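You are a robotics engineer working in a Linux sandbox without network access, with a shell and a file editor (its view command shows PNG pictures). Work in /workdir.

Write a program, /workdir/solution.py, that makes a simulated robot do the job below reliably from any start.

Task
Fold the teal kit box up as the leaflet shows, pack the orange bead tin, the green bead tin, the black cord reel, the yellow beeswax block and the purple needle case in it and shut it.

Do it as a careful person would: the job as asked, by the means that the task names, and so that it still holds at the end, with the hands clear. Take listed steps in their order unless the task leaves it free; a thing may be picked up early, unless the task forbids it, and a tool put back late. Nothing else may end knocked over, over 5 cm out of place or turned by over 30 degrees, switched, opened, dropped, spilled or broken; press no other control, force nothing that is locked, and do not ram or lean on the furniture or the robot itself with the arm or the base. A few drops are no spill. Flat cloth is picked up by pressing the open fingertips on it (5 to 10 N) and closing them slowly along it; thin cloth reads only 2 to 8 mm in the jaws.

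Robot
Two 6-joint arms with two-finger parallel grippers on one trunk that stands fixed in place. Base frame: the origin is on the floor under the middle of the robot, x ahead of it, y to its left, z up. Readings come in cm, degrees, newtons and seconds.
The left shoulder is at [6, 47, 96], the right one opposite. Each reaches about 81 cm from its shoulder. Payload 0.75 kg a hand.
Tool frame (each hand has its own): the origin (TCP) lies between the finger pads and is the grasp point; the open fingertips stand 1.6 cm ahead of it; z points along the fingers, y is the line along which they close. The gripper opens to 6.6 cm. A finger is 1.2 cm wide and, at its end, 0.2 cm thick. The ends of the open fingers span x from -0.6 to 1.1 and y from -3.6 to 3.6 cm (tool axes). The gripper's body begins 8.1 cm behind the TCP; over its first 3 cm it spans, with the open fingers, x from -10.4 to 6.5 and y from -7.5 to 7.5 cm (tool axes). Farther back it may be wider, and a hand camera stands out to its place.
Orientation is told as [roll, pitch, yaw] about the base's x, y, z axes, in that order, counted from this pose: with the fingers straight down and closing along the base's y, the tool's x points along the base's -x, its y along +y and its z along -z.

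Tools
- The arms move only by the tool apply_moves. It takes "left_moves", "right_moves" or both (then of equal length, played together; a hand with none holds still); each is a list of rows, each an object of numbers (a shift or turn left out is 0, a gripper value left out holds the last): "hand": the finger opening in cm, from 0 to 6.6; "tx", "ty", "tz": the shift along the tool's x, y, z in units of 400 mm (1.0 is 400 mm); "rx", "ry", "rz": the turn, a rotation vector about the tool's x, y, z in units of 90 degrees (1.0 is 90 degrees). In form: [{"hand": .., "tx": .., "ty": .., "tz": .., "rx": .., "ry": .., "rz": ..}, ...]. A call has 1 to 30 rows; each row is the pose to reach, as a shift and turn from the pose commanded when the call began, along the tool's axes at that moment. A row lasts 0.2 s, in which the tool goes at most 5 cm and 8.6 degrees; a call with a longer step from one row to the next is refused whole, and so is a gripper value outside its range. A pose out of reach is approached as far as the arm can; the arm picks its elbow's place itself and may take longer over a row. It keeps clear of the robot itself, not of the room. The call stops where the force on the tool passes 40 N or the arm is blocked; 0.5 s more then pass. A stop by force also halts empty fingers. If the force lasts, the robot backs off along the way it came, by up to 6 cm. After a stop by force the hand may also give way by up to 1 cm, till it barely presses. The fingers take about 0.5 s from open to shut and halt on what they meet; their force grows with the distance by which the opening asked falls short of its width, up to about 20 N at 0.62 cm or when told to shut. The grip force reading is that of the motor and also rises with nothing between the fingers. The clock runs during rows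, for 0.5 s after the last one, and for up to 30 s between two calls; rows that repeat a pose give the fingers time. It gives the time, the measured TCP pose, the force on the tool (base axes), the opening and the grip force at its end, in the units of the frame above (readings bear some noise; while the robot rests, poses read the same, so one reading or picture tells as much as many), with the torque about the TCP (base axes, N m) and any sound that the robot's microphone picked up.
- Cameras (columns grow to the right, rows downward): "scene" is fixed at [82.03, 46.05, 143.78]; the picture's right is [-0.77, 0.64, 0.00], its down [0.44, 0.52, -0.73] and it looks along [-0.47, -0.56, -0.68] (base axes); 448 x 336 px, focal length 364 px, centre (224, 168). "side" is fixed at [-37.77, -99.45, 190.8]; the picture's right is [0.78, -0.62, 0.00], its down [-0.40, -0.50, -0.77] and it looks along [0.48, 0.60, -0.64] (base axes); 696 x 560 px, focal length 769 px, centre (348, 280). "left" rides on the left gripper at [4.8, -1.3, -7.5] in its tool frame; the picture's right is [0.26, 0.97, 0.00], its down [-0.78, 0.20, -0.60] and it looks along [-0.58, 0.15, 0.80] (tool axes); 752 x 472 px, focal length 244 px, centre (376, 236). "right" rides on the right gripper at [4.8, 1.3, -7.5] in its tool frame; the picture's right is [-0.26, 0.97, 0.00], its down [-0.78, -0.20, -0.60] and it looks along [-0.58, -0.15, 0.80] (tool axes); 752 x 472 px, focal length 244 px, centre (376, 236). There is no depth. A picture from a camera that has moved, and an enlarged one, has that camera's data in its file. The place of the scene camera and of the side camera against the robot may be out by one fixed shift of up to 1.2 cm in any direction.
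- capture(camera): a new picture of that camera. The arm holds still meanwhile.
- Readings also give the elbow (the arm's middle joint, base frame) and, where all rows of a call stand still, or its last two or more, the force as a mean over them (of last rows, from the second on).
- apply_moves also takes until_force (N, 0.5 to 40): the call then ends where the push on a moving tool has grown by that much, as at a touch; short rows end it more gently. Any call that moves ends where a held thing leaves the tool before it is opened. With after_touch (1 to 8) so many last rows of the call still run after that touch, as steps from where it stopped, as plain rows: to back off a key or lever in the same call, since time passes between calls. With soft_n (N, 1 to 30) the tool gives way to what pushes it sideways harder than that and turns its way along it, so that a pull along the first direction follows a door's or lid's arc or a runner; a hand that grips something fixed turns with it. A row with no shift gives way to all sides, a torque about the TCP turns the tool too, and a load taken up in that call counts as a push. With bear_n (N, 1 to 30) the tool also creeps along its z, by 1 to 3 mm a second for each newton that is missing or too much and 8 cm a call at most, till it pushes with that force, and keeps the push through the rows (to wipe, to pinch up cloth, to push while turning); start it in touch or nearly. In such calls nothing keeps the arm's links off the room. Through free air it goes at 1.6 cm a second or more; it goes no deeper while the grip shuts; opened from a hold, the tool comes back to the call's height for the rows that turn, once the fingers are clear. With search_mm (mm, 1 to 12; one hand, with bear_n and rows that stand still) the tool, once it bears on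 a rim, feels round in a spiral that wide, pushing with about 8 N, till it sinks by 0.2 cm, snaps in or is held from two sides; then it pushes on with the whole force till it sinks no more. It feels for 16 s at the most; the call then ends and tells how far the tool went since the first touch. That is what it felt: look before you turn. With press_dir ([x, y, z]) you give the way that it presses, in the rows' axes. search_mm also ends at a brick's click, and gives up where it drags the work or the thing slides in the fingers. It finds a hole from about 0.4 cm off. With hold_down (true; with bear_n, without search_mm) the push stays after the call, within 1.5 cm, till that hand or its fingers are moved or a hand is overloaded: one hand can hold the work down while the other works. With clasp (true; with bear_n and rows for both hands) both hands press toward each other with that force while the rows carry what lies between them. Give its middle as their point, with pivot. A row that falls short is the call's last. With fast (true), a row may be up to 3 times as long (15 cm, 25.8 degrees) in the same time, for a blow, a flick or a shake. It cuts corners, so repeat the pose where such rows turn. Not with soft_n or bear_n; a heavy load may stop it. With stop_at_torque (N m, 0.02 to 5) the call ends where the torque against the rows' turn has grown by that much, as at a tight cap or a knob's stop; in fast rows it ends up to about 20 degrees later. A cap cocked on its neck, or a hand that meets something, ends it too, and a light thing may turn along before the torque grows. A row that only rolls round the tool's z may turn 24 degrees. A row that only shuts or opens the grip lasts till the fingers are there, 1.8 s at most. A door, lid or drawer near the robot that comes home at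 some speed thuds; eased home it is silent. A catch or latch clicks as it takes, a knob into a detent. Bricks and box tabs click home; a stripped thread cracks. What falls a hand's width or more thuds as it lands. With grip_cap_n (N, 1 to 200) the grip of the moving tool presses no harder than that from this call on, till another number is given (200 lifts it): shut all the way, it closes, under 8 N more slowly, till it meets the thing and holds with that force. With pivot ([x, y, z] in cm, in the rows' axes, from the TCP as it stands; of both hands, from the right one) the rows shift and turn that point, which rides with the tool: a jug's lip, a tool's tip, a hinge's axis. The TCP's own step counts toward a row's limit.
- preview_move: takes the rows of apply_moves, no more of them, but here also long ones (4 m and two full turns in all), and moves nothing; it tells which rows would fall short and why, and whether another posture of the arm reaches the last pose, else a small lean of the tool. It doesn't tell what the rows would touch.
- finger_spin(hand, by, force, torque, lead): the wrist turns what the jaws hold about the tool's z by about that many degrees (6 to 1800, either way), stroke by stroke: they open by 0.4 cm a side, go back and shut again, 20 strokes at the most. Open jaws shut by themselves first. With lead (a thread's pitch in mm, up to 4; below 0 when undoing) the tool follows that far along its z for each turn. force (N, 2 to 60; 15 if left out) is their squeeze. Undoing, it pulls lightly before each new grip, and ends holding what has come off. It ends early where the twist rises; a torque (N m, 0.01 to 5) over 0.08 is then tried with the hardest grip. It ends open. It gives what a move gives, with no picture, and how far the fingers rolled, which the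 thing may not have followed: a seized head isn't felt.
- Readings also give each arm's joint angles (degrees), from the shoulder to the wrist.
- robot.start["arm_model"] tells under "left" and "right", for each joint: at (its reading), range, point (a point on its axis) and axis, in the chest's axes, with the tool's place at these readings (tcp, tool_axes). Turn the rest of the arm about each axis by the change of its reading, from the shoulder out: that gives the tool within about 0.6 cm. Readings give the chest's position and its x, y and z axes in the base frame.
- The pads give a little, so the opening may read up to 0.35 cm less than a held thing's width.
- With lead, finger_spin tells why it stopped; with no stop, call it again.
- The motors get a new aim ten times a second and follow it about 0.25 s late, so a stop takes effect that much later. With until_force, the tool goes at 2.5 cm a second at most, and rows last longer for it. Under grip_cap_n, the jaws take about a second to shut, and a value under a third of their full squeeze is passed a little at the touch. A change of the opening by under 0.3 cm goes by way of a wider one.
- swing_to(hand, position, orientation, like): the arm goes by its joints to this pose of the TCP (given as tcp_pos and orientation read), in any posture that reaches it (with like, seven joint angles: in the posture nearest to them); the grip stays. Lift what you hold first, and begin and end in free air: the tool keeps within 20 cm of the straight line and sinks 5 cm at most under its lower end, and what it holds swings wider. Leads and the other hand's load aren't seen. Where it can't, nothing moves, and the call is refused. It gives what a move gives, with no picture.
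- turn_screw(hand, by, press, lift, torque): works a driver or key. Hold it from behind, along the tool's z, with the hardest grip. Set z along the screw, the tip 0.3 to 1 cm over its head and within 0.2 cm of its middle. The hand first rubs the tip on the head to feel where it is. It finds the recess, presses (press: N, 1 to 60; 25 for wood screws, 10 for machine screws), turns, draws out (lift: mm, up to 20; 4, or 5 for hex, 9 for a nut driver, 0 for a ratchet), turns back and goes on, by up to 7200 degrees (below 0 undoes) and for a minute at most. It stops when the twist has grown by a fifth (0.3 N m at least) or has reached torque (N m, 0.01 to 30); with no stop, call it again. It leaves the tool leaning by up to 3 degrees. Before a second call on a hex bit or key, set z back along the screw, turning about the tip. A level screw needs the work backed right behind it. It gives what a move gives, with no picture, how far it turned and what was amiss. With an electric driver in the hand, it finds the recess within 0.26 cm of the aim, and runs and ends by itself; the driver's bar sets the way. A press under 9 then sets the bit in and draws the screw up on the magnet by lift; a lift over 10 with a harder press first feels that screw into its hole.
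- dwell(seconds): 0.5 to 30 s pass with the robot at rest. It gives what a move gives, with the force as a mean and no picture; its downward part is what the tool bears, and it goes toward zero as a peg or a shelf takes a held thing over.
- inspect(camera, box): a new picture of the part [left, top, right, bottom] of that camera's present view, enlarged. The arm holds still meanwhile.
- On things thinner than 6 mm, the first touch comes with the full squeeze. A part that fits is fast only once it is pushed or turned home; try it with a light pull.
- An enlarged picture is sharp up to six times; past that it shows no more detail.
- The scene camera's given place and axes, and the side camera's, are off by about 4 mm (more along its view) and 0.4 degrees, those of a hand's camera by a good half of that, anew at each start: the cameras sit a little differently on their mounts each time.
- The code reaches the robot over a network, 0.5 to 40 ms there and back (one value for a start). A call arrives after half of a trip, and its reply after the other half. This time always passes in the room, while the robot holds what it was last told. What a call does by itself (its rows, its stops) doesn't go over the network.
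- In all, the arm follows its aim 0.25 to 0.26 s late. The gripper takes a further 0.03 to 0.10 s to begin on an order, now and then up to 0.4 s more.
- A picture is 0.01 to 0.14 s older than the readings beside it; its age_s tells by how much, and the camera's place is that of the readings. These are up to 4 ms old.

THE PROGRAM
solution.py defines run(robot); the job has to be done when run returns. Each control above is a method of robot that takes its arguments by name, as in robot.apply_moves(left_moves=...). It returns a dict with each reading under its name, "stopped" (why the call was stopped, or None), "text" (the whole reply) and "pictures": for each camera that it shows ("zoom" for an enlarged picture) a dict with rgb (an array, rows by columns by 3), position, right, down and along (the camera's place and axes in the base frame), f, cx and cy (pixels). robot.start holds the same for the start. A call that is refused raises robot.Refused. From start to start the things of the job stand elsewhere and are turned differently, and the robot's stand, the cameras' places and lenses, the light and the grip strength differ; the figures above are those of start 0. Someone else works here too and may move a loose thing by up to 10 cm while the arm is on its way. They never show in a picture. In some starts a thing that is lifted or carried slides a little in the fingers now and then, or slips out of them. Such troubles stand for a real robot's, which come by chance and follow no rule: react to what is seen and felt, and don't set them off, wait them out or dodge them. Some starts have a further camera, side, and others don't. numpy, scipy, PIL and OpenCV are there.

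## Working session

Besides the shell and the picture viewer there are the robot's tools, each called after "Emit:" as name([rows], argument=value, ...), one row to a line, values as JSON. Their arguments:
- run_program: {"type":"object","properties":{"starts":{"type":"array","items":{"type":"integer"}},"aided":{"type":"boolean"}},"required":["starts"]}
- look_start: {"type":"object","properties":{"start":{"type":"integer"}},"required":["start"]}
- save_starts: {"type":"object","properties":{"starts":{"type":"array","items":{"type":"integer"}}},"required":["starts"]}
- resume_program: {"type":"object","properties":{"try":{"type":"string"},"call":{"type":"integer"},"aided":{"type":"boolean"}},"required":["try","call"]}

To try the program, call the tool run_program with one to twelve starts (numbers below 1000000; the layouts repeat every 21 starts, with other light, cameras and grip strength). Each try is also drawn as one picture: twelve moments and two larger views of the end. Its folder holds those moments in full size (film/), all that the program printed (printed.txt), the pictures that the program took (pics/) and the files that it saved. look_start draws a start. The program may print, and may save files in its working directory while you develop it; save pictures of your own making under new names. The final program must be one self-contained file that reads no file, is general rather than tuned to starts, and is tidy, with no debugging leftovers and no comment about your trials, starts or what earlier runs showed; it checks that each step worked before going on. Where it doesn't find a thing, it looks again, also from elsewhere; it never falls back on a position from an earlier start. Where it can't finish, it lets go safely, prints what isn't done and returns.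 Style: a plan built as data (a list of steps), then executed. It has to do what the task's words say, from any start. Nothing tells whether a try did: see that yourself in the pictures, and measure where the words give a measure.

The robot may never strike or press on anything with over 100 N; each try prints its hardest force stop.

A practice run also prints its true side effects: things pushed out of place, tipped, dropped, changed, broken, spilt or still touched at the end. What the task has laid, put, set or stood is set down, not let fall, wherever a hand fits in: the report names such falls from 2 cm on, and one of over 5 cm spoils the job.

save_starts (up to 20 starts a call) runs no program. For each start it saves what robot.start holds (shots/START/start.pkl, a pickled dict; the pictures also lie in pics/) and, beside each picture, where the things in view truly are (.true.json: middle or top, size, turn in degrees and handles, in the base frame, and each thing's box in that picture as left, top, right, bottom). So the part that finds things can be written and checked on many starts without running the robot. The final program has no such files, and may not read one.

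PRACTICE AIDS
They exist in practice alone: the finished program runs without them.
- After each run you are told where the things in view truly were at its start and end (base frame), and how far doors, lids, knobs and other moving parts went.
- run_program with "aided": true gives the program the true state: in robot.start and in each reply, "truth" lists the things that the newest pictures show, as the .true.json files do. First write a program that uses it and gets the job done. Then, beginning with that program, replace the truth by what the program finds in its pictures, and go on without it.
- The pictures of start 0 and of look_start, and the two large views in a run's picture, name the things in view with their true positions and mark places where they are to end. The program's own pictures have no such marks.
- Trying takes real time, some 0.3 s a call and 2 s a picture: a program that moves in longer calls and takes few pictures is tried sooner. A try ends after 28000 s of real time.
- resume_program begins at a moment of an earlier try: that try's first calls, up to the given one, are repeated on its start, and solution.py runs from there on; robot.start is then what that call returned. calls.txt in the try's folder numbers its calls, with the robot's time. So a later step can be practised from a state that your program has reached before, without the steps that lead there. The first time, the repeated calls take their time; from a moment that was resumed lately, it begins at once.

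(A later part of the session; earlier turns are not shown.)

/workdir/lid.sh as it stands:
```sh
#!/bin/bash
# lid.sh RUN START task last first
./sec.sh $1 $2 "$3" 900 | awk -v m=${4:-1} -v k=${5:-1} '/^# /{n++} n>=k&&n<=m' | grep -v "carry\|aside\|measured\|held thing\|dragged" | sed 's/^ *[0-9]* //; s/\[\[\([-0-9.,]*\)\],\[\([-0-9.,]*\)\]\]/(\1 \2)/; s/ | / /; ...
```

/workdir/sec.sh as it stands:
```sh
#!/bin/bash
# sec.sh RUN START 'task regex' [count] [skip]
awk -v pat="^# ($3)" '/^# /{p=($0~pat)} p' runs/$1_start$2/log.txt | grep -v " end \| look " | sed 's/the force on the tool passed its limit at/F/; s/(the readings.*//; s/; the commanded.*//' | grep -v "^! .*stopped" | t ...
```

```bash
cd /workdir && cp -r src dev/src_094 && ./sec.sh 094 11 'wall top' 400 | grep -v "look\|= tru\| end " | sed -E 's/(LS|LF|LB|LW|RS|RF|RB|RW)[0-9]+ //g' | cut -c1-150 | (head -22; echo ...; tail -12); ./sec.sh 094 0 'wall top' 400 | grep -v "look\|= tru\| end " | sed -E 's/(LS|LF|LB|LW|RS|RF|RB|RW)[0-9]+ //g' | cut -c1-150 | head -12
```

```text
# wall top call 219 t=434
  219 route [36.0,30.0,20.0] 3.05 8.80 1 w6.58 g0 F-5/-0 | FW0 WT-0 IW-0 @43.4,21.6,71 t0
  239 shut [[-2.44,0.29],[4.01,0.04]] w6.46 g11 F23/0 | FW-0 WT0 IW-0 @34.8,30.4,19 t0
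  240 tilt [[-2.45,0.27],[3.63,1.83]] w6.28 g12 F24/1 | FW-0 WT13 IW12 @34.8,30.4,19 t0
  245 shut [[-2.43,0.26],[3.95,0.02]] w6.39 g12 F20/0 | FW-0 WT0 IW-0 @34.8,30.4,19 t0
  246 tilt [[-2.25,0.39],[1.5,3.69]] w4.99 g0 F29/0 | FW-0 WT3 IW-2 @34.9,30.3,19 t0
= est IW2 @35.1,30.5,19
# wall top call 251 t=498
  261 shut [[-2.45,0.27],[4.09,0.05]] w6.54 g12 F21/-0 | FW-0 WT4 IW-1 @34.6,31.0,19 t0
  262 tilt [[-2.43,0.31],[3.72,1.92]] w6.36 g10 F25/-1 | FW-0 WT17 IW11 @34.6,31.0,19 t0
  265 shut [[-1.35,0.44],[3.97,0.26]] w5.33 g1 F23/0 | FW-0 WT2 IW-2 @34.6,31.1,19 t0
  266 tilt [[-1.25,0.36],[2.38,3.71]] w4.94 g0 F32/0 | FW-0 WT4 IW-2 @34.6,31.1,19 t0
= est IW1 @34.7,31.2,19
# wall top call 271 t=537
  282 shut [[-2.44,0.25],[4.11,-0.01]] w6.55 g12 F22/0 | FW-0 WT3 IW-1 @34.3,31.7,18 t0
  283 tilt [[-2.44,0.26],[3.72,1.84]] w6.36 g10 F25/0 | FW-0 WT17 IW11 @34.3,31.7,18 t0
  288 shut [[-1.39,0.38],[3.91,0.25]] w5.31 g1 F25/0 | FW-0 WT2 IW-2 @34.2,31.8,18 t0
  289 tilt [[-1.32,0.36],[2.3,3.69]] w4.92 g0 F34/-0 | FW-0 WT4 IW-2 @34.2,31.8,18 t0
= est IW1 @34.3,31.9,19
# wall top call 294 t=580
  305 shut [[-2.4,0.27],[4.12,0.01]] w6.53 g12 F22/-0 | FW-0 WT3 IW-1 @33.9,32.4,18 t0
  306 tilt [[-2.37,0.27],[3.76,1.86]] w6.34 g12 F25/-0 | FW-0 WT17 IW11 @33.9,32.4,18 t0
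...
  507 shut [[-2.38,0.22],[4.16,0.02]] w6.54 g12 F20/-0 | FW-0 WT4 IW-1 @34.2,37.6,18 t0
  508 tilt [[-2.36,0.25],[3.8,1.83]] w6.36 g10 F22/0 | FW-0 WT17 IW11 @34.2,37.6,18 t0
  511 shut [[-1.37,0.41],[4.01,0.23]] w5.38 g2 F23/0 | FW-0 WT2 IW-2 @34.2,37.7,18 t0
  512 tilt [[-1.26,0.34],[2.38,3.71]] w4.96 g0 F32/-0 | FW-0 WT4 IW-2 @34.2,37.7,18 t0
= est IW2 @34.2,37.9,18
# wall top call 517 t=1006
  528 shut [[-2.21,0.23],[4.09,-0.02]] w6.31 g13 F22/-1 | FW-0 WT4 IW-1 @33.8,38.4,18 t0
  529 tilt [[-2.21,0.24],[3.75,1.78]] w6.15 g10 F24/0 | FW-0 WT16 IW11 @33.8,38.4,18 t0
  534 shut [[-2.11,0.22],[4.16,-0.01]] w6.28 g12 F21/0 | FW-0 WT4 IW-0 @33.9,38.3,18 t0
  535 tilt [[-1.15,0.3],[2.52,3.63]] w4.96 g0 F32/0 | FW-1 WT10 IW0 @33.5,39.1,17 t0
= est WT8 IW3 @33.6,39.3,18
TROUBLE the wall top doesn't stay as it should
# wall top call 193 t=354
  193 route [40.0,14.0,140.0] 3.91 12.65 1 w6.58 g0 F-3/1 | FW1 WT-0 IW-0 @40.2,12.8,50 t0
  213 shut [[-1.94,0.21],[4.07,-0.0]] w6.02 g12 F20/0 | FW-0 WT1 IW0 @39.5,13.0,140 t0
  214 tilt [[-1.92,0.23],[3.77,1.72]] w5.88 g10 F24/1 | FW-0 WT12 IW12 @39.5,13.0,140 t0
  217 shut [[-1.68,0.22],[4.3,-0.06]] w5.98 g11 F21/0 | FW-0 WT1 IW-0 @39.6,13.2,140 t0
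  218 tilt [[-1.61,0.29],[2.04,3.59]] w4.93 g0 F31/0 | FW-0 WT12 IW-1 @39.6,13.2,140 t0
= est WT4 IW6 @40.0,13.3,140
# wall top call 223 t=418
  234 shut [[-1.91,0.24],[4.18,0.03]] w6.09 g11 F19/0 | FW-0 WT12 IW-1 @38.9,12.9,140 t0
  235 tilt [[-1.44,0.3],[2.04,3.55]] w4.76 g0 F31/0 | FW-0 WT23 IW0 @38.4,12.4,140 t0
= est WT15 IW7 @38.8,12.3,140
# wall top call 240 t=450
```

```bash
cd /workdir && wc -l src/* && ./lid.sh 094 17 'back wall' | cut -c1-200 | head -90
```

```text
   349 src/a_core.py
   341 src/b_box.py
   268 src/c_room.py
   670 src/d_tasks.py
   570 src/e_job.py
  2198 total
# back wall call 565 t=1007
hold [-0.3,0.0,-0.2] 21.4 w3.5 g0 F21/2 BW-0 LID0 FL68 @35.2,6.6,-20
grip (16.7,1.8 16.9,1.7) w0.2 g21 F2/21 BW-0 LID0 FL68 @35.2,6.6,-20
raised (-4.2,17.3 -4.1,17.4) w0.2 g21 F1/19 BW-0 LID46 FL29 @35.3,6.3,-21 t6
= est BW20 LID21 FL51 LS90 LF90 LB102 LW98 RS90 RF90 RB103 RW98 @35.4,5.5,-21
= tru BW22 LID19 FL51 LS90 LF90 LB102 LW98 RS90 RF90 RB102 RW98 @35.1,5.8,-21
```

```bash
cd /workdir && cat src/d_tasks.py
```

```text
# ---------------------------------------------------------------- the tasks

class Section:
    """The upright plane across a crease; a spot in it is (outward from the crease, above the table).

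    At a positive tilt the hand leans inward and its outer finger is the higher one.
    `flip` is 1 or -1 and tells which way round the hand is turned.
    """

    def __init__(self, box, at, out, flip):
        self.box, self.origin, self.out, self.flip = box, box.at(*at), box.axes @ [*out, 0], flip

    def middle(self, spot, tilt, grip=None, press=0, offset=0):
        rot = turn(np.cross(self.out, UP) * tilt) @ aim_tool(-UP, -self.out * self.flip)
        return Way(self.origin + self.out * spot[0] + UP * spot[1], rot, TIPS + Y * self.flip * offset, grip, -UP * press)

    def inner(self, spot, tilt, width, press=0):
        return self.middle(spot, tilt, width, press, width / 2)

    def outer(self, spot, tilt, width, press=0):
        return self.middle(spot, tilt, width, press, -width / 2)

    def astride(self, inner, outer, press=0):
        line = np.subtract(outer, inner)
        return self.middle(inner + line / 2, bearing(line), norm(line), press)

    def tips(self, arm):
        """Where the inner and the outer fingertip really are."""
        points = [arm.where(TIPS + Y * self.flip * side * arm.width / 2).point for side in (1, -1)]
        return (np.array(points) - self.origin) @ np.column_stack([self.out, UP])


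def along_card(*links, face=CARD / 2):
    """The spot on the card's outer face at the end of (length, angle) links from a crease."""
    spot, direction = np.array([0, CARD / 2]), 0
    for length, angle in links:
        direction += angle
        spot = spot + length * heading(direction)
    return spot + face * heading(direction - 90)


SIDES = ('left', 'right')
UPRIGHT = 80  # only the tabs keep the front wall steeper than this
LOCKED = {'front wall': 89.5, 'wall top': 83, 'inner wall': 96,
          'left side': 89.5, 'right side': 89.5, 'left front ear': 90, 'right front ear': 90}


def sprung_back(peak):
    """The angle at which a crease comes to rest after it was bent this far."""
    return 0.58 * (peak - 13)


class Task:
    """Something to be done to the box, attempted until `done` holds for what the cameras show.

    `course` gives, for each arm, the waypoints that decide where the box has to stand,
    and `outcome` the angles that the creases should have afterwards. Things in its way
    are put `ASIDE` so far from the middle of the workplace. Of its `tries`, `patience` are made
    in a row before the step's other tasks get a turn; each is judged by at least `looks` pictures.
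    """
    choices, outcome, tries, patience, looks = (1, -1), {}, 4, 20, 1
    KEEP_FREE, ASIDE = np.zeros((0, 3)), 43

    def course(self, box, choice):
        return {}

    def review(self, job):
        """Follows up the look after an attempt."""


class Fold(Task):
    """Turns a panel up and well past its goal, so that it springs back to it.

    That takes up to three goes: cracking the flat crease, turning the panel over in a pinch,
    and pressing it down farther than a pinching hand can lean.
    """
    tries, SPAN, STEEP, PINCHED, MARGIN = 10, 6.3, 42, 132, -0.45

    def __init__(self, name, at, out, length, peak, least):
        self.name, self.at, self.out, self.length = name, at, out, length
        self.peak, self.least, self.dwell = peak, least, 0
        self.outcome = {name: sprung_back(peak)}

    def angle(self, box):
        return sum(box[name] for name in self.outcome)

    def done(self, job):
        return self.angle(job.box) >= self.least

    def course(self, box, flip):
        section, length, pinched = Section(box, self.at, self.out, flip), self.length, min(self.peak, self.PINCHED)
        return {'left': [section.outer((length + 1, 8), -4, self.SPAN), section.outer((length + 1, 0.3), -22, 4),
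                         section.outer((length + 0.5, 0), -4, self.SPAN), section.inner((length - self.SPAN, CARD), self.STEEP, 5.6),
                         section.outer(along_card((length - 1.6, pinched)), pinched - 90, 0.3),
                         *[section.inner((-4.8, CARD), self.STEEP, 2.5)] * (self.peak > pinched)]}

    def attempt(self, job, flip):
        section, angle = Section(job.box, self.at, self.out, flip), self.angle(job.box)
        if angle < 17:
            self.crack(job, section, angle)
            return {self.name: 27}
        if angle < 55 or self.peak <= self.PINCHED:
            peak = self.turn_over(job, section, angle)
        else:
            peak = self.press_over(job, section, angle)
        if peak == self.peak:
            self.least, self.dwell = self.least - 2, min(30, self.dwell + 10)
        return {self.name: sprung_back(peak)}

    def crack(self, job, section, angle):
        """The inner finger holds the card down; the outer one bears on the edge and levers it up."""
        arm, span = job.left, self.SPAN
        edge = along_card((self.length, angle))[0]
        reach, tilt = edge + 0.6, -2.4
        job.travel(arm, section.outer((reach, 8), -4.5, span))
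        arm.move(section.outer((reach, 1), -4.5, span))
        arm.move(section.outer((reach, 0.15), -4.5, span), step=0.4, hold=1)
        arm.bear(section.outer((reach, 0), -4.5, span), press=2, hold=2)
        for nudge in (1.2, 0.5, 0.5, 0.5):
            if section.tips(arm)[1, 0] < edge:
                break
            arm.bear(*[section.outer((reach - nudge * t, 0), -4.5, span) for t in (0.3, 0.6, 1)], press=2, hold=2)
            reach -= nudge
        pin = (reach - span, CARD)
        arm.bear(section.outer((reach, 0), -3.4, span), section.inner(pin, tilt, span), press=10, hold=1)
        for steepest in (14, self.STEEP) if angle < 6 else (self.STEEP,):
            for _ in range(3):
                arm.bear(section.inner(pin, tilt, span), press=20, hold=3)
                step = np.diff(section.tips(arm)[:, 1])[0] + CARD - 0.02
                if abs(step) < 0.05:
                    break
                tilt -= np.clip(np.degrees(step / span), -1, 1)
            arm.bear(section.inner(pin, tilt, span).opened(edge + self.MARGIN), press=20, hold=5, grip_cap_n=12)
            job.note('shut', section.tips(arm))
            behind = span - self.length
            arm.bear(*[section.inner((pin[0], CARD + 0.2 * sin(max(t, 0))), t,
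                                     behind * cos(t) + np.sqrt(self.length ** 2 - (behind * sin(t)) ** 2)).opened(None)
                       for t in (*(tilt + np.arange(0.7, 3, 0.7)), *np.arange(2, steepest + 2.5, 2.5))], press=20, hold=4)
            job.note('tilt', section.tips(arm))
            pin = (section.tips(arm)[0, 0], CARD)
            if steepest < self.STEEP:
                arm.bear(section.inner(pin, steepest, WIDE), section.inner(pin, tilt + 1, WIDE), press=20, hold=1)
                span = WIDE
        arm.bear(arm.way.opened(None), press=5, hold=3)
        arm.bear(*[section.inner(pin, self.STEEP, width) for width in np.linspace(arm.width, WIDE, 6)], press=5)
        arm.rise(9)

    def turn_over(self, job, section, angle):
        """Scoops up the raised edge, pinches the panel, turns it and eases it back."""
        arm, edge, peak = job.left, along_card((self.length, angle)), min(self.peak, self.PINCHED)
        first = np.clip(angle + 35, 68, 90)
        low, tilt = max(0.3, edge[1] - 1.9 * sin(first)), first - 90
        hold_at = self.length - (edge[1] - low) / sin(first)
        scoop = (edge[0] - (edge[1] - low) / np.tan(np.radians(first - 5)) - 0.2, low)

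        def pinched(at_angle, force):
            return section.outer(along_card((hold_at, at_angle)), at_angle - 90, 0.3, force).opened(0)

        job.travel(arm, section.outer(edge + (1.5, 6), tilt, 4))
        arm.move(section.outer((edge[0] + 1.2, edge[1] + 3), tilt, 4), section.outer((edge[0] + 1, low + 1.2), tilt, 4))
        arm.move(section.outer((edge[0] + 0.6, low), tilt, 4), section.outer(scoop, tilt, 4), step=0.4, hold=1)
        job.note('scoop', section.tips(arm))
        arm.move(*[section.outer(scoop, tilt, width) for width in (3.1, 2.2, 1.4)],
                 section.outer(np.add(scoop, (0, 0.2)), tilt, 1).opened(0), hold=1, grip_cap_n=200)
        job.note('grip', section.tips(arm))
        arm.move(*[pinched(a, 3) for a in np.linspace(first, peak, 9)], hold=1)
        job.note('turned', section.tips(arm))
        if self.dwell and peak == self.peak:
            arm.wait(self.dwell)
        arm.move(*[pinched(a, 1) for a in np.linspace(peak, sprung_back(peak) + 8, 8)])
        arm.move(pinched(sprung_back(peak) + 8, 0).opened(4.5), hold=1)
        arm.rise(9)
        return peak

    def press_over(self, job, section, angle):
        """The inner finger holds the card down far behind the crease; the outer one closes on the panel."""
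        arm, edge, peak = job.left, along_card((self.length, angle)), self.peak
        pin = (max(edge[0] + 0.3 - WIDE, -5), CARD)
        angles = np.linspace(angle, peak, 80)
        edges = np.array([along_card((self.length, a)) for a in angles]) - pin
        up_pad = np.interp(angles, [angle, angle + 30], [edges[0, 1], 1.2])
        tilts = np.minimum(self.STEEP, bearing(edges.T) - np.degrees(np.arcsin(up_pad / norm(edges, axis=1))))
        by_pad = np.sum(edges.T * (heading(tilts) - 0.087 * heading(tilts + 90)), 0)
        by_tip = np.sum(edges.T * heading(angles - 90), 0) / np.maximum(0.5, cos(angles - 90 - tilts))
        widths = np.where(angles > tilts + 85, np.maximum(by_pad, by_tip), by_pad)
        rows = np.cumsum(np.maximum(abs(np.gradient(tilts)) / 2.5, abs(np.gradient(widths)) / 0.2))
        picks, narrowest = np.searchsorted(rows, np.arange(rows[-1], 0, -1)[::-1]), widths[-1] - 0.3
        grips = narrowest + np.floor(np.maximum(0, widths - 0.66 - narrowest) / GRIP_STEP) * GRIP_STEP

        above = section.outer((edge[0] + 0.6, 8), 0, WIDE)
        job.travel(arm, above)
        arm.move(above, section.outer((edge[0] + 0.6, 1.5), 0, WIDE))
        arm.move(section.inner((pin[0], 0.45), 0, WIDE), step=0.5, hold=1)
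        arm.bear(section.inner(pin, 0, WIDE), press=18, hold=3)
        arm.bear(section.inner(pin, 0, widths[0]).opened(grips[0]), press=18, hold=1, grip_cap_n=18)
        job.note('shut', section.tips(arm))
        arm.bear(*[section.inner((pin[0], CARD + 0.2 * sin(tilts[i])), tilts[i], widths[i]).opened(grips[i]) for i in picks],
                 press=18, hold=4)
        job.note('stroke', widths[-1], section.tips(arm))
        if self.dwell:
            arm.wait(self.dwell)
        pin = (section.tips(arm)[0, 0], CARD)
        arm.bear(arm.way.opened(None), press=10, hold=2)
        arm.bear(*[section.inner(pin, tilts[-1], width) for width in np.arange(WIDE, arm.width, -0.6)[::-1]],
                 section.inner(pin, 12, WIDE), press=10, hold=1)
        arm.rise(9)
        return peak


class WallTop(Fold):
    """Works the crease above the front wall, as only its spring drives the tabs into their slots later.

    The inner wall's own crease has to stay stiff for that, so the panel is pressed over by its edge, never pinched.
    """
    tries, PINCHED, MARGIN, pressed = 14, 70, 0.5, False

    def __init__(self):
        super().__init__('wall top', (0, -10.7), (0, -1), 4.8, 122, 51)
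        self.outcome = {'wall top': 56, 'inner wall': 0}

    def attempt(self, job, flip):
        section, angle = Section(job.box, self.at, self.out, flip), self.angle(job.box)
        self.pressed = angle > (33 if self.pressed else 22)
        if not self.pressed:
            self.crack(job, section, angle)
            return {'wall top': 10 + angle, 'inner wall': 0}
        self.press_over(job, section, angle)
        self.least -= angle > 42
        return self.outcome


class Ear(Task):
    """One fingertip stands on the base like a compass's point; the other sweeps the ear in.

    A row of `SWEEP` is the second finger's direction and distance from the first, and the hand's lean and tilt.
    """
    tries, PIVOT, STEPS = 7, (1.7, -4.0), (5.1, 0.48, 5, 4.1)
    SWEEP = [(136, 6.6, -16, 9), (105, 6.6, -16, 9), (80, 6.6, 3, 10), (76, 6.2, 6, 10), (66, 5.0, 13, 9),
             (56, 3.7, 16, 9), (43, 2.0, 18, 8), (27, 0.6, 20, -4)]

    def __init__(self, side, end, least=73, dwell=0):
        self.name, self.least, self.dwell, self.sweep = f'{side} {end} ear', least, dwell, np.array(self.SWEEP)
        self.corner = np.array([-1 if side == 'left' else 1, -1 if end == 'front' else 1])
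        self.outcome = {self.name: least + 4}

    def done(self, job):
        return job.box[self.name] >= self.least

    def ways(self, box, flip):
        inward, onward = box.axes @ X * -self.corner[0], box.axes @ Y * self.corner[1]
        pivot = box.at(*self.corner * (8.65, 6.1)) + inward * self.PIVOT[0] + onward * self.PIVOT[1]
        ways = []
        for angle, width, lean, tilt in densify(self.sweep, self.STEPS):
            out, ahead = inward * cos(angle) + onward * sin(angle), inward * sin(angle) - onward * cos(angle)
            rot = turn(np.cross(out, UP) * tilt) @ turn(np.cross(UP, ahead) * lean) @ aim_tool(-UP, -out * flip)
            ways.append(Way(pivot + UP * (0.3 + 0.6 * abs(sin(lean))), rot, TIPS + Y * flip * width / 2, width))
        return ways

    def course(self, box, flip):
        ways = self.ways(box, flip)
        return {'left': [ways[0].shifted(UP * 8), *ways[::6], ways[-1]]}

    def attempt(self, job, flip):
        angle = job.box[self.name]
        return self.turn_in(job, self.ways(job.box, flip)[0 if angle < 15 else min(10, int(angle / 9)):])

    def turn_in(self, job, ways):
        arm = job.left
        job.travel(arm, ways[0].shifted(UP * 8))
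        arm.settle(ways[0].shifted(UP * 1.2), within=0.25, tries=1)
        arm.move(ways[0], step=0.6, hold=1)
        arm.bear(ways[0], press=20, hold=3)
        job.note('down', (arm.where(ways[0].tip).point - ways[0].point) @ job.box.axes)
        arm.bear(*ways[1:], press=20, hold=2)
        job.note('swept', (arm.where(ways[-1].tip).point - ways[-1].point) @ job.box.axes)
        if self.dwell:
            arm.wait(self.dwell)
        arm.bear(*ways[:-13:-1], press=14)
        arm.rise(9)
        self.least, self.dwell = self.least - 1.5, min(30, self.dwell + 12)
        return self.outcome


class BackEar(Ear):
    """Takes a back ear farther in than a right angle, as it would jam on the rising back wall otherwise.

    This needs the sides held fast by the front wall. The compass's point stands out of the ear's way.
    """
    PIVOT, STEPS = (3.2, -4.7), (3, 0.35, 5, 2)
    SWEEP = [(100, 6.6, 0, 3), (97, 4.9, 0, 7), (94, 4.0, 0, 8), (100, 3.25, 0, 8), (112, 2.85, 0, 8), (124, 2.5, 0, 8)]

    def __init__(self, side, least=87):
        super().__init__(side, 'back', least, 10)

    def attempt(self, job, flip):
        ways = self.ways(job.box, flip)
        self.sweep[-1, 0] = min(138, self.sweep[-1, 0] + 5)
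< truncated lines 300-379 >
..."""Pushes the front wall upright, rolls the inner wall over the ears and squeezes its tabs into their slots."""
    name, outcome, tries = 'inner wall', LOCKED, 7
    HINGE, LEAN, DEPTH = np.array([-0.45, 4.75]), -52, 0.6

    def done(self, job):
        return job.box['front wall'] > UPRIGHT

    def left_course(self, section):
        return [*self.shove(section, 30)[::3], *[section.outer((0, height), 0, 3) for height in (self.DEPTH, 10)]]

    def shove(self, section, wall):
        """Waypoints on which the outer fingertip pushes a half-raised front wall upright."""
        fingers = heading(90 + self.LEAN)
        spot = along_card((4.3, wall)) - fingers * 0.9 if wall < 38 else along_card((3.4, wall))
        return [*[section.outer(spot + shift, self.LEAN, WIDE) for shift in ((1.2, 0) + 6 * fingers, (1.2, 0), (0, 0))],
                *[section.outer(along_card((3.4, angle)), self.LEAN, WIDE).pushing(-section.out * (angle - 30) / 15)
                  for angle in np.linspace(max(wall, 38) + 5, 90, 9)]]

    def rolling(self, section, direction, press):
        """The outer fingertip is on the front wall, the inner one on the inner wall, which points in a direction."""
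        inner = self.HINGE + 3 * heading(direction)
        outer = np.array([np.interp(direction, [205, 235], [0.4, 0.1]), np.interp(direction, [160, 195, 235], [3.1, 2.2, 1.7])])
        return section.inner(inner, min(-8, bearing(outer - inner)), norm(outer - inner), press)

    def work(self, job, section):
        arm, press, ways = job.left, 3, self.shove(section, job.box['front wall'])
        job.travel(arm, ways[0], alone=False)
        arm.settle(*ways[1:], within=0.3, tries=2, step=1.2)
        job.note('upright', section.tips(arm))
        arm.settle(*[section.outer(along_card((height, 89)), self.LEAN, width).pushing(-section.out * 2.5 - UP * 1.5)
                     for height, width in ((3.2, 6), (3.0, 5.4), (3.0, 4.9))], within=0.35, tries=2)
        job.note('closer', section.tips(arm))
        arm.trim = np.zeros(6)
        arm.move(self.rolling(section, 160, 1).pushing(-section.out * 2), step=0.6, angle=4, hold=1)
        for _ in range(14):
            direction = bearing(section.tips(arm)[0] - self.HINGE) % 360
            job.note('roll', direction, press, section.tips(arm))
            if direction > 231 and arm.width < 2.8:
                break
            if direction < 145 or press > np.interp(direction, [160, 210], [7, 24]):
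                raise Trouble("the inner wall doesn't come over")
            arm.move(self.rolling(section, min(241, direction + 13), press), step=0.5, angle=4, hold=1)
            press = min(20, press + 3 * (bearing(section.tips(arm)[0] - self.HINGE) % 360 < direction + 8))
        return self.lock(job, section)

    def lock(self, job, section):
        """Rocks the squeezing hand, which lifts the tabs over the base till they drop into their slots."""
        arm = job.left
        arm.heard.clear()

        def clicks():
            return ' '.join(arm.heard).count('click')

        def squeezing(tilt, press, pull=0):
            way = section.outer((0.05, self.DEPTH), tilt, max(0.8, arm.width - 0.4)).opened(0)
            return way.pushing(section.out * pull - UP * press)

        arm.settle(section.outer((0.05, self.DEPTH), -5, 2.4, 4).opened(min(arm.grip, 2.3)), within=0.3, tries=1)
        job.note('narrow', section.tips(arm))
        if arm.width > 2.95:
            raise Trouble("the inner wall's edge is caught on a finger")
        arm.move(squeezing(0, 2), hold=3)
        job.note('squeeze', section.tips(arm))
        for count in range(12):
            if clicks() > 1:
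                break
            if arm.width > 1.1:
                arm.move(squeezing(-19, 3, min(7, 3 + count)), angle=4, hold=3 + count, grip_cap_n=200)
                job.note('lift', section.tips(arm))
                arm.move(squeezing(0, 3, min(7, 3 + count)), angle=4, hold=2)
            else:
                arm.move(squeezing(-3, 0), hold=3, grip_cap_n=7)
                job.note('ease', section.tips(arm))
                if count > 4 and count % 2:
                    arm.move(arm.way.opened(1.4), section.outer((0.05, 2), 0, 1.4), hold=1)
                    arm.move(section.outer((0.05, 2), 0, 0.9).opened(0), hold=4, grip_cap_n=13)
                arm.move(squeezing(3, 8 + 8 * (count > 4)), step=0.5, angle=2, hold=3)
            job.note('rock', section.tips(arm))
        arm.move(section.middle((-0.45, self.DEPTH + 0.4), 0, 4), hold=1, grip_cap_n=200)
        arm.rise(12)
        return self.outcome if clicks() else dict(zip(self.CHAIN, (52, 58, 45)))


class BackTask(SteadiedTask):
    CREASE, HOLD_AT, SLANT, PRESS = (-3.5, 6.4), (5.6, -5.95, 4.5), 54, 12


class RaiseBack(BackTask):
    """Lifts the lid by its flap till the back wall stands upright, and eases it back.

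    No thing may lie behind the lid by then, as it would have to be carried high over it.
    """
    name, outcome, least = 'back wall', {'back wall': 42, 'lid': 2}, 30
    KEEP_FREE, ASIDE = grid_points((-39, 10), (27, 21), 3, 0).reshape(-1, 3), 0

    def done(self, job):
        return job.box['back wall'] >= self.least

    def review(self, job):
        """If only the lid has come up, an ear lies over the crease."""
        self.least -= 4
        if job.stuck:
            self.KEEP_FREE = Task.KEEP_FREE
        if job.box['back wall'] < 15 < job.box['lid']:
            job.carry_out([BackEar(side, min(92, job.box[f'{side} back ear'] + 4)) for side in SIDES], [self])

    @staticmethod
    def flap(section, lift, direction, at, grip=None):
        return section.middle(along_card((16.15, lift), (at, direction - lift), face=0), direction - 90, grip)

    def left_course(self, section):
        return [self.flap(section, *pose) for pose in ((0, 58, 8), (0, 58, 1.9), (46, 98, 1.9), (100, 140, 1.9))]

    def work(self, job, section):
        arm, box = job.left, job.box
        lift = bearing(along_card((4.35, box['back wall']), (11.8, box['lid'])))
        direction = max(58, box['back wall'] + box['lid'] + box['flap'])
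        job.travel(arm, self.flap(section, lift, direction, 8).shifted(UP * 2), alone=False)
        arm.move(self.flap(section, lift, direction, 5.5, 3), self.flap(section, lift, direction, 1.9, 3), hold=1)
        arm.move(self.flap(section, lift, direction, 1.9, 0), hold=2)
        job.note('grip', section.tips(arm))
        arm.move(*[self.flap(section, *pose, 1.9) for pose in np.linspace((lift, direction), (100, 140), 20)], hold=6)
        job.note('raised', section.tips(arm))
        arm.move(*[self.flap(section, *pose, 1.9) for pose in np.linspace((100, 140), (48, 101), 10)])
        arm.move(self.flap(section, 48, 101, 1.9, 4), hold=1)
        arm.move(self.flap(section, 48, 101, 8, WIDE))


class Shut(BackTask):
    """Pushes the lid over from behind, pinches the flap in under it, leads it down into the box and presses it home.

    The flap is bent in while the lid stands upright, as the back wall would give way to that later.
    A pinch is the flap's angle and how far from their crease the flap and the lid are touched.
    """
    name, outcome, tries, looks = 'lid', {'back wall': 89, 'lid': 93, 'flap': 86}, 6, 2
    STEEP, PUSH, FIRST, HOLDING = 93, 3, (2.8, 1.7), (128, 2.4, 2.8)
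    BENDING = ((90, 2.8, 2.2), (112, 2.7, 2.6), HOLDING)
    HOME = (((-11.9, 5.15), (-9.1, 6.0)), ((-12.8, 5.3), (-9.15, 5.4)), ((-12.9, 5.4), (-9.2, 4.6)))

    def done(self, job):
        return 78 < job.box['back wall'] < 95 and self.direction(job.box) > 174

    @staticmethod
    def direction(box):
        return box['back wall'] + box['lid']

    def tucked(self, box):
        """Only the flap in the box keeps the lid this low."""
        return self.direction(box) > 150

    @staticmethod
    def links(box, direction):
        """The back wall and the lid when the lid is pushed round to a direction."""
        wall, lid = box['back wall'], box['lid']
        wall = min(90, wall + (direction - wall - lid) * 1.15 / (1 + 0.7 * (18 + lid) / (18 + wall)))
        return (4.35, wall), (11.8, direction - wall)

    def pinch(self, section, direction, pinch=HOLDING):
        (flap, on_flap, on_lid), links = pinch, self.links(section.box, direction)
        outer = along_card(*links, (-on_lid, 0))
        line = outer - along_card(*links, (on_flap, flap))
        return section.outer(outer, bearing(line), norm(line), self.PUSH)

    def behind(self, section, direction):
        """The outer fingertip is behind the lid, and the flap between the open fingers."""
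        links = self.links(section.box, direction)
        spot = along_card(*links, (-2.6, 0)) if direction > 90 else along_card(*links) - (0, 2.6)
        return section.outer(spot, np.interp(direction, [70, self.STEEP, self.STEEP + 40], [0, -44, -4]), WIDE)

    def left_course(self, section):
        return [self.behind(section, 42).shifted(UP * 9), *[self.behind(section, angle) for angle in (42, 70, self.STEEP)],
                self.pinch(section, self.STEEP, (60, *self.FIRST)), *[self.pinch(section, angle) for angle in (self.STEEP, 144, 168)],
                section.astride(*self.HOME[-1])]

    def course(self, box, flip):
        if self.tucked(box):
            return {'left': [self.section(box, flip).astride(*self.HOME[-1]).shifted(UP * height) for height in (6, 0)]}
        return super().course(box, flip)

    def attempt(self, job, flip):
        if not self.tucked(job.box):
            return super().attempt(job, flip)
        section = self.section(job.box, flip)
        job.travel(job.left, section.astride(*self.HOME[1]).shifted(UP * 7))
        job.left.move(section.astride(*self.HOME[1]).shifted(UP * 3))
        self.press_home(job, section, self.HOME[1:])
        return self.outcome

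    def bend_flap(self, job, section, direction):
        """Gets the flap and the lid between the fingertips, bent so far that they don't slip out."""
        arm, first = job.left, (np.clip(section.box['flap'] - 4, 35, 66), *self.FIRST)
        spot, tilt = along_card(*self.links(section.box, direction), (-self.FIRST[1], 0)), direction - 147
        arm.settle(section.outer(spot, tilt, WIDE), within=0.2, tries=1)
        arm.move(section.outer(spot, tilt, 5.6), section.outer(spot, tilt, 4.8), hold=1)
        pinches = densify([first, *self.BENDING], (4, 0.17, 0.2))
        give = np.interp([pinch[0] for pinch in pinches], [first[0], 110], [0, 0.018 * section.box['lid']])
        ways = [self.pinch(section, direction, pinch).shifted(-UP * sink) for pinch, sink in zip(pinches, give)]
        narrowest = ways[-1].grip - 0.15
        grips = narrowest + np.round((np.minimum.accumulate([way.grip for way in ways]) - narrowest - 0.05) / GRIP_STEP) * GRIP_STEP
        for part in np.array_split(np.arange(len(ways)), 6):
            arm.settle(*[ways[i].opened(grips[i]) for i in part], within=0.25, tries=1)
            job.note('bend', section.tips(arm))
            if arm.squeeze > 10:
                raise Trouble("the flap's edge is caught on a finger")

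    def lead(self, job, section, first, last):
        arm = job.left
        arm.settle(*[self.pinch(section, angle).opened(None) for angle in np.linspace(first, last, 7)], within=0.25, tries=1)
        job.note('lead', last, section.tips(arm))
        if not 0.8 < arm.squeeze < 12 or norm(arm.where(arm.way.tip).point - arm.way.point) > 1:
            raise Trouble("the lid doesn't follow the fingers")

    @staticmethod
    def press_home(job, section, stages):
        arm = job.left
        for spots in stages:
            arm.settle(section.astride(*spots, press=4), within=0.25, tries=1, step=1.2)
            job.note('home', section.tips(arm))
        arm.move(arm.way.shifted(-UP * 0.4).pushing(-UP * 11), hold=2)
        arm.wait(8)
        job.note('pressed', section.tips(arm))
        arm.move(arm.way.shifted(UP * 1.5).pushing(ZERO), hold=1)
        arm.rise(18)

    def work(self, job, section):
        arm, first = job.left, self.direction(job.box)
        steep = max(self.STEEP, first + 8)
        start = self.behind(section, first).shifted(section.out * np.interp(first, [70, 95], [1.4, 0.6]))
        job.travel(arm, start.shifted(-10 * start.rot[:, 2]), alone=False)
        arm.move(start)
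        arm.settle(*[self.behind(section, angle) for angle in np.linspace(first, steep, 16)], within=0.15, tries=2)
        job.note('over', section.tips(arm))
        self.bend_flap(job, section, steep)
        self.lead(job, section, steep, 126)
        self.lead(job, section, 126, 144)
        self.leave(job, 18)
        self.lead(job, section, 144, 158)
        self.lead(job, section, 158, 168)
        self.press_home(job, section, self.HOME)


class Pack(Task):
    """Puts a thing in its slot, by way of a spot on the table if no hand reaches both."""
    tries, patience = 8, 3

    def __init__(self, thing):
        self.thing, self.name = thing, thing.name

    def done(self, job):
        return job.inside(self.thing)

    def attempt(self, job, _):
        thing, (x, y, angle) = self.thing, self.thing.slot
        slots = np.array([(*job.box.at(x, y)[:2], job.box.place[2] + angle + half, 0) for half in (0, 180)])
        if not job.transfer(thing, slots, CARD):
            spots = job.free_spots(thing, job.box.points(FACES))
            spots[:, 3] += (norm(spots[:, :2] - (33, job.box.place[1] - 4), axis=1) / 4
                            - 4 * np.clip(job.onward(thing, spots[:, :3], slots[:, :3]), -4, 2)
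                            + 20 * (norm(spots[:, :2] - job.things[thing][:2], axis=1) < 2))
            if not job.transfer(thing, spots, 0):
                raise Trouble(f'no hand can take the {self.name}')
        return {}

    def review(self, job):
        if self.thing not in job.spot({self.thing, *filter(job.inside, THINGS)}, job.views, 2.2):
            job.seek(self.thing)


def side_panel(side):
    sign = -1 if side == 'left' else 1
    return Fold(f'{side} side', (8.65 * sign, 0), (sign, 0), 4.35, 152, 83)


def wing(side):
    sign = -1 if side == 'left' else 1
    return Fold(f'{side} wing', (8.2 * sign, 18), (sign, 0), 3.55, 159, 87)


def make_plan():
    """The leaflet's steps and the packing; within a step the order is free."""
    return [
        ('raise the sides', [side_panel(side) for side in SIDES]),
        ('turn the ears in', [Ear(side, 'front') for side in SIDES] + [Ear(side, 'back', 70) for side in SIDES]),
        ('crease the wall top', [WallTop()]),
        ('raise the front wall', [RaiseFront()]),
        ('roll the inner wall over', [RollOver()]),
        ('turn the wings and the flap in', [wing(side) for side in SIDES]
         + [Fold('flap', (0, 22.55), (0, 1), 3.6, 132, 60)] + [BackEar(side) for side in SIDES]),
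        ('raise the back wall', [RaiseBack()]),
        ('pack the five things', [Pack(thing) for thing in THINGS]),
        ('shut the lid', [Shut()]),
    ]
```

```bash
cd /workdir && sed -n 296,382p src/d_tasks.py
```

```text
    def attempt(self, job, flip):
        ways = self.ways(job.box, flip)
        self.sweep[-1, 0] = min(138, self.sweep[-1, 0] + 5)
        return self.turn_in(job, ways)


class SteadiedTask(Task):
    """Work for the left hand at a crease, while the right hand holds the box down from the other end."""

    def hold(self, box):
        along = box.axes @ [0, sin(self.SLANT), -cos(self.SLANT)]
        rot = max((aim_tool(along, box.axes @ X * flip) for flip in (1, -1)), key=lambda rot: rot[2, 0])
        return Way(box.at(*self.HOLD_AT), rot, TIPS - X * 0.6, 3.5)

    def section(self, box, flip):
        return Section(box, self.CREASE, (0, np.sign(self.CREASE[1])), flip)

    def course(self, box, flip):
        hold = self.hold(box)
        return {'right': [hold.shifted(UP * 4 - 3 * hold.rot[:, 2]), hold], 'left': self.left_course(self.section(box, flip))}

    def attempt(self, job, flip):
        arm, hold = job.right, self.hold(job.box)
        job.travel(arm, hold.shifted(UP * 4 - 3 * hold.rot[:, 2]))
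        for _ in range(3):
            arm.settle(hold.shifted(UP * 0.8), within=0.08, tries=4)
            arm.move(hold.pushing(-UP * self.PRESS), hold=2)
            job.note('hold', arm.where(hold.tip).point - hold.point, arm.load)
            if arm.where(hold.tip).point[2] > hold.point[2] - 0.8:
                break
            arm.move(hold.shifted(UP * 0.8))
            hold = hold.shifted(job.box.axes @ Y * 0.45)
        else:
            raise Trouble('the right hand finds no hold on the box')
        expected = self.work(job, self.section(job.box, flip))
        self.leave(job)
        return expected or self.outcome

    @staticmethod
    def leave(job, aside=0):
        """Takes the right hand off the box, if it is still there."""
        hold = job.right.way.pushing(ZERO)
        if job.right.way.force.any():
            clear = hold.shifted(UP * 1.2 - 5 * hold.rot[:, 2])
            job.right.move(hold.shifted(UP * 0.8), clear, clear.shifted(np.array([0.3, -1, 0.2]) * aside), step=4)


class FrontTask(SteadiedTask):
    CREASE, HOLD_AT, SLANT, PRESS = (0, -6.4), (0, 3.9, CARD), -38, 13
    CHAIN = ('front wall', 'wall top', 'inner wall')


class RaiseFront(FrontTask):
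    """Lifts the front wall by the inner wall, which stands up from its edge, till a fingertip fits under it."""
    name, outcome, tries = 'front wall', {'front wall': 30}, 5

    def done(self, job):
        return job.box['front wall'] > 19

    @staticmethod
    def pinch(section, wall, top, total, at=2.4, grip=0):
        return section.outer(along_card((4.3, wall), (0.65, top), (at, total - wall - top)), total - 90, 0.3).opened(grip)

    def left_course(self, section):
        return [self.pinch(section, 0, 55, 58, 8), self.pinch(section, 0, 55, 58), self.pinch(section, 62, 40, 106)]

    def work(self, job, section):
        arm, (wall, top, inner) = job.left, (job.box[name] for name in self.CHAIN)
        total = wall + top + inner
        job.travel(arm, self.pinch(section, wall, top, total, 8).shifted(UP), alone=False)
        arm.move(*[self.pinch(section, wall, top, total, at, 3.5) for at in (6, 2.4)], hold=1)
        arm.move(self.pinch(section, wall, top, total), hold=2, grip_cap_n=200)
        job.note('grip', section.tips(arm))
        for poses in (((wall, total, 0), (25, 106, 3)), ((25, 106, 3), (62, 106, 5))):
            arm.move(*[self.pinch(section, w, top, t).pushing(-section.out * push) for w, t, push in densify(poses, (5, 6, 9))], hold=2)
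            job.note('lifted', section.tips(arm))
        arm.move(*[self.pinch(section, w, top, t) for w, t in np.linspace((62, 106), (30, 30 + top + inner), 6)])
        arm.move(self.pinch(section, 30, top, 30 + top + inner, grip=4.5), hold=1)
        arm.rise(13)


class RollOver(FrontTask):
    """Pushes the front wall upright, rolls the inner wall over the ears and squeezes its tabs into their slots."""
    name, outcome, tries = 'inner wall', LOCKED, 7
    HINGE, LEAN, DEPTH = np.array([-0.45, 4.75]), -52, 0.6
```

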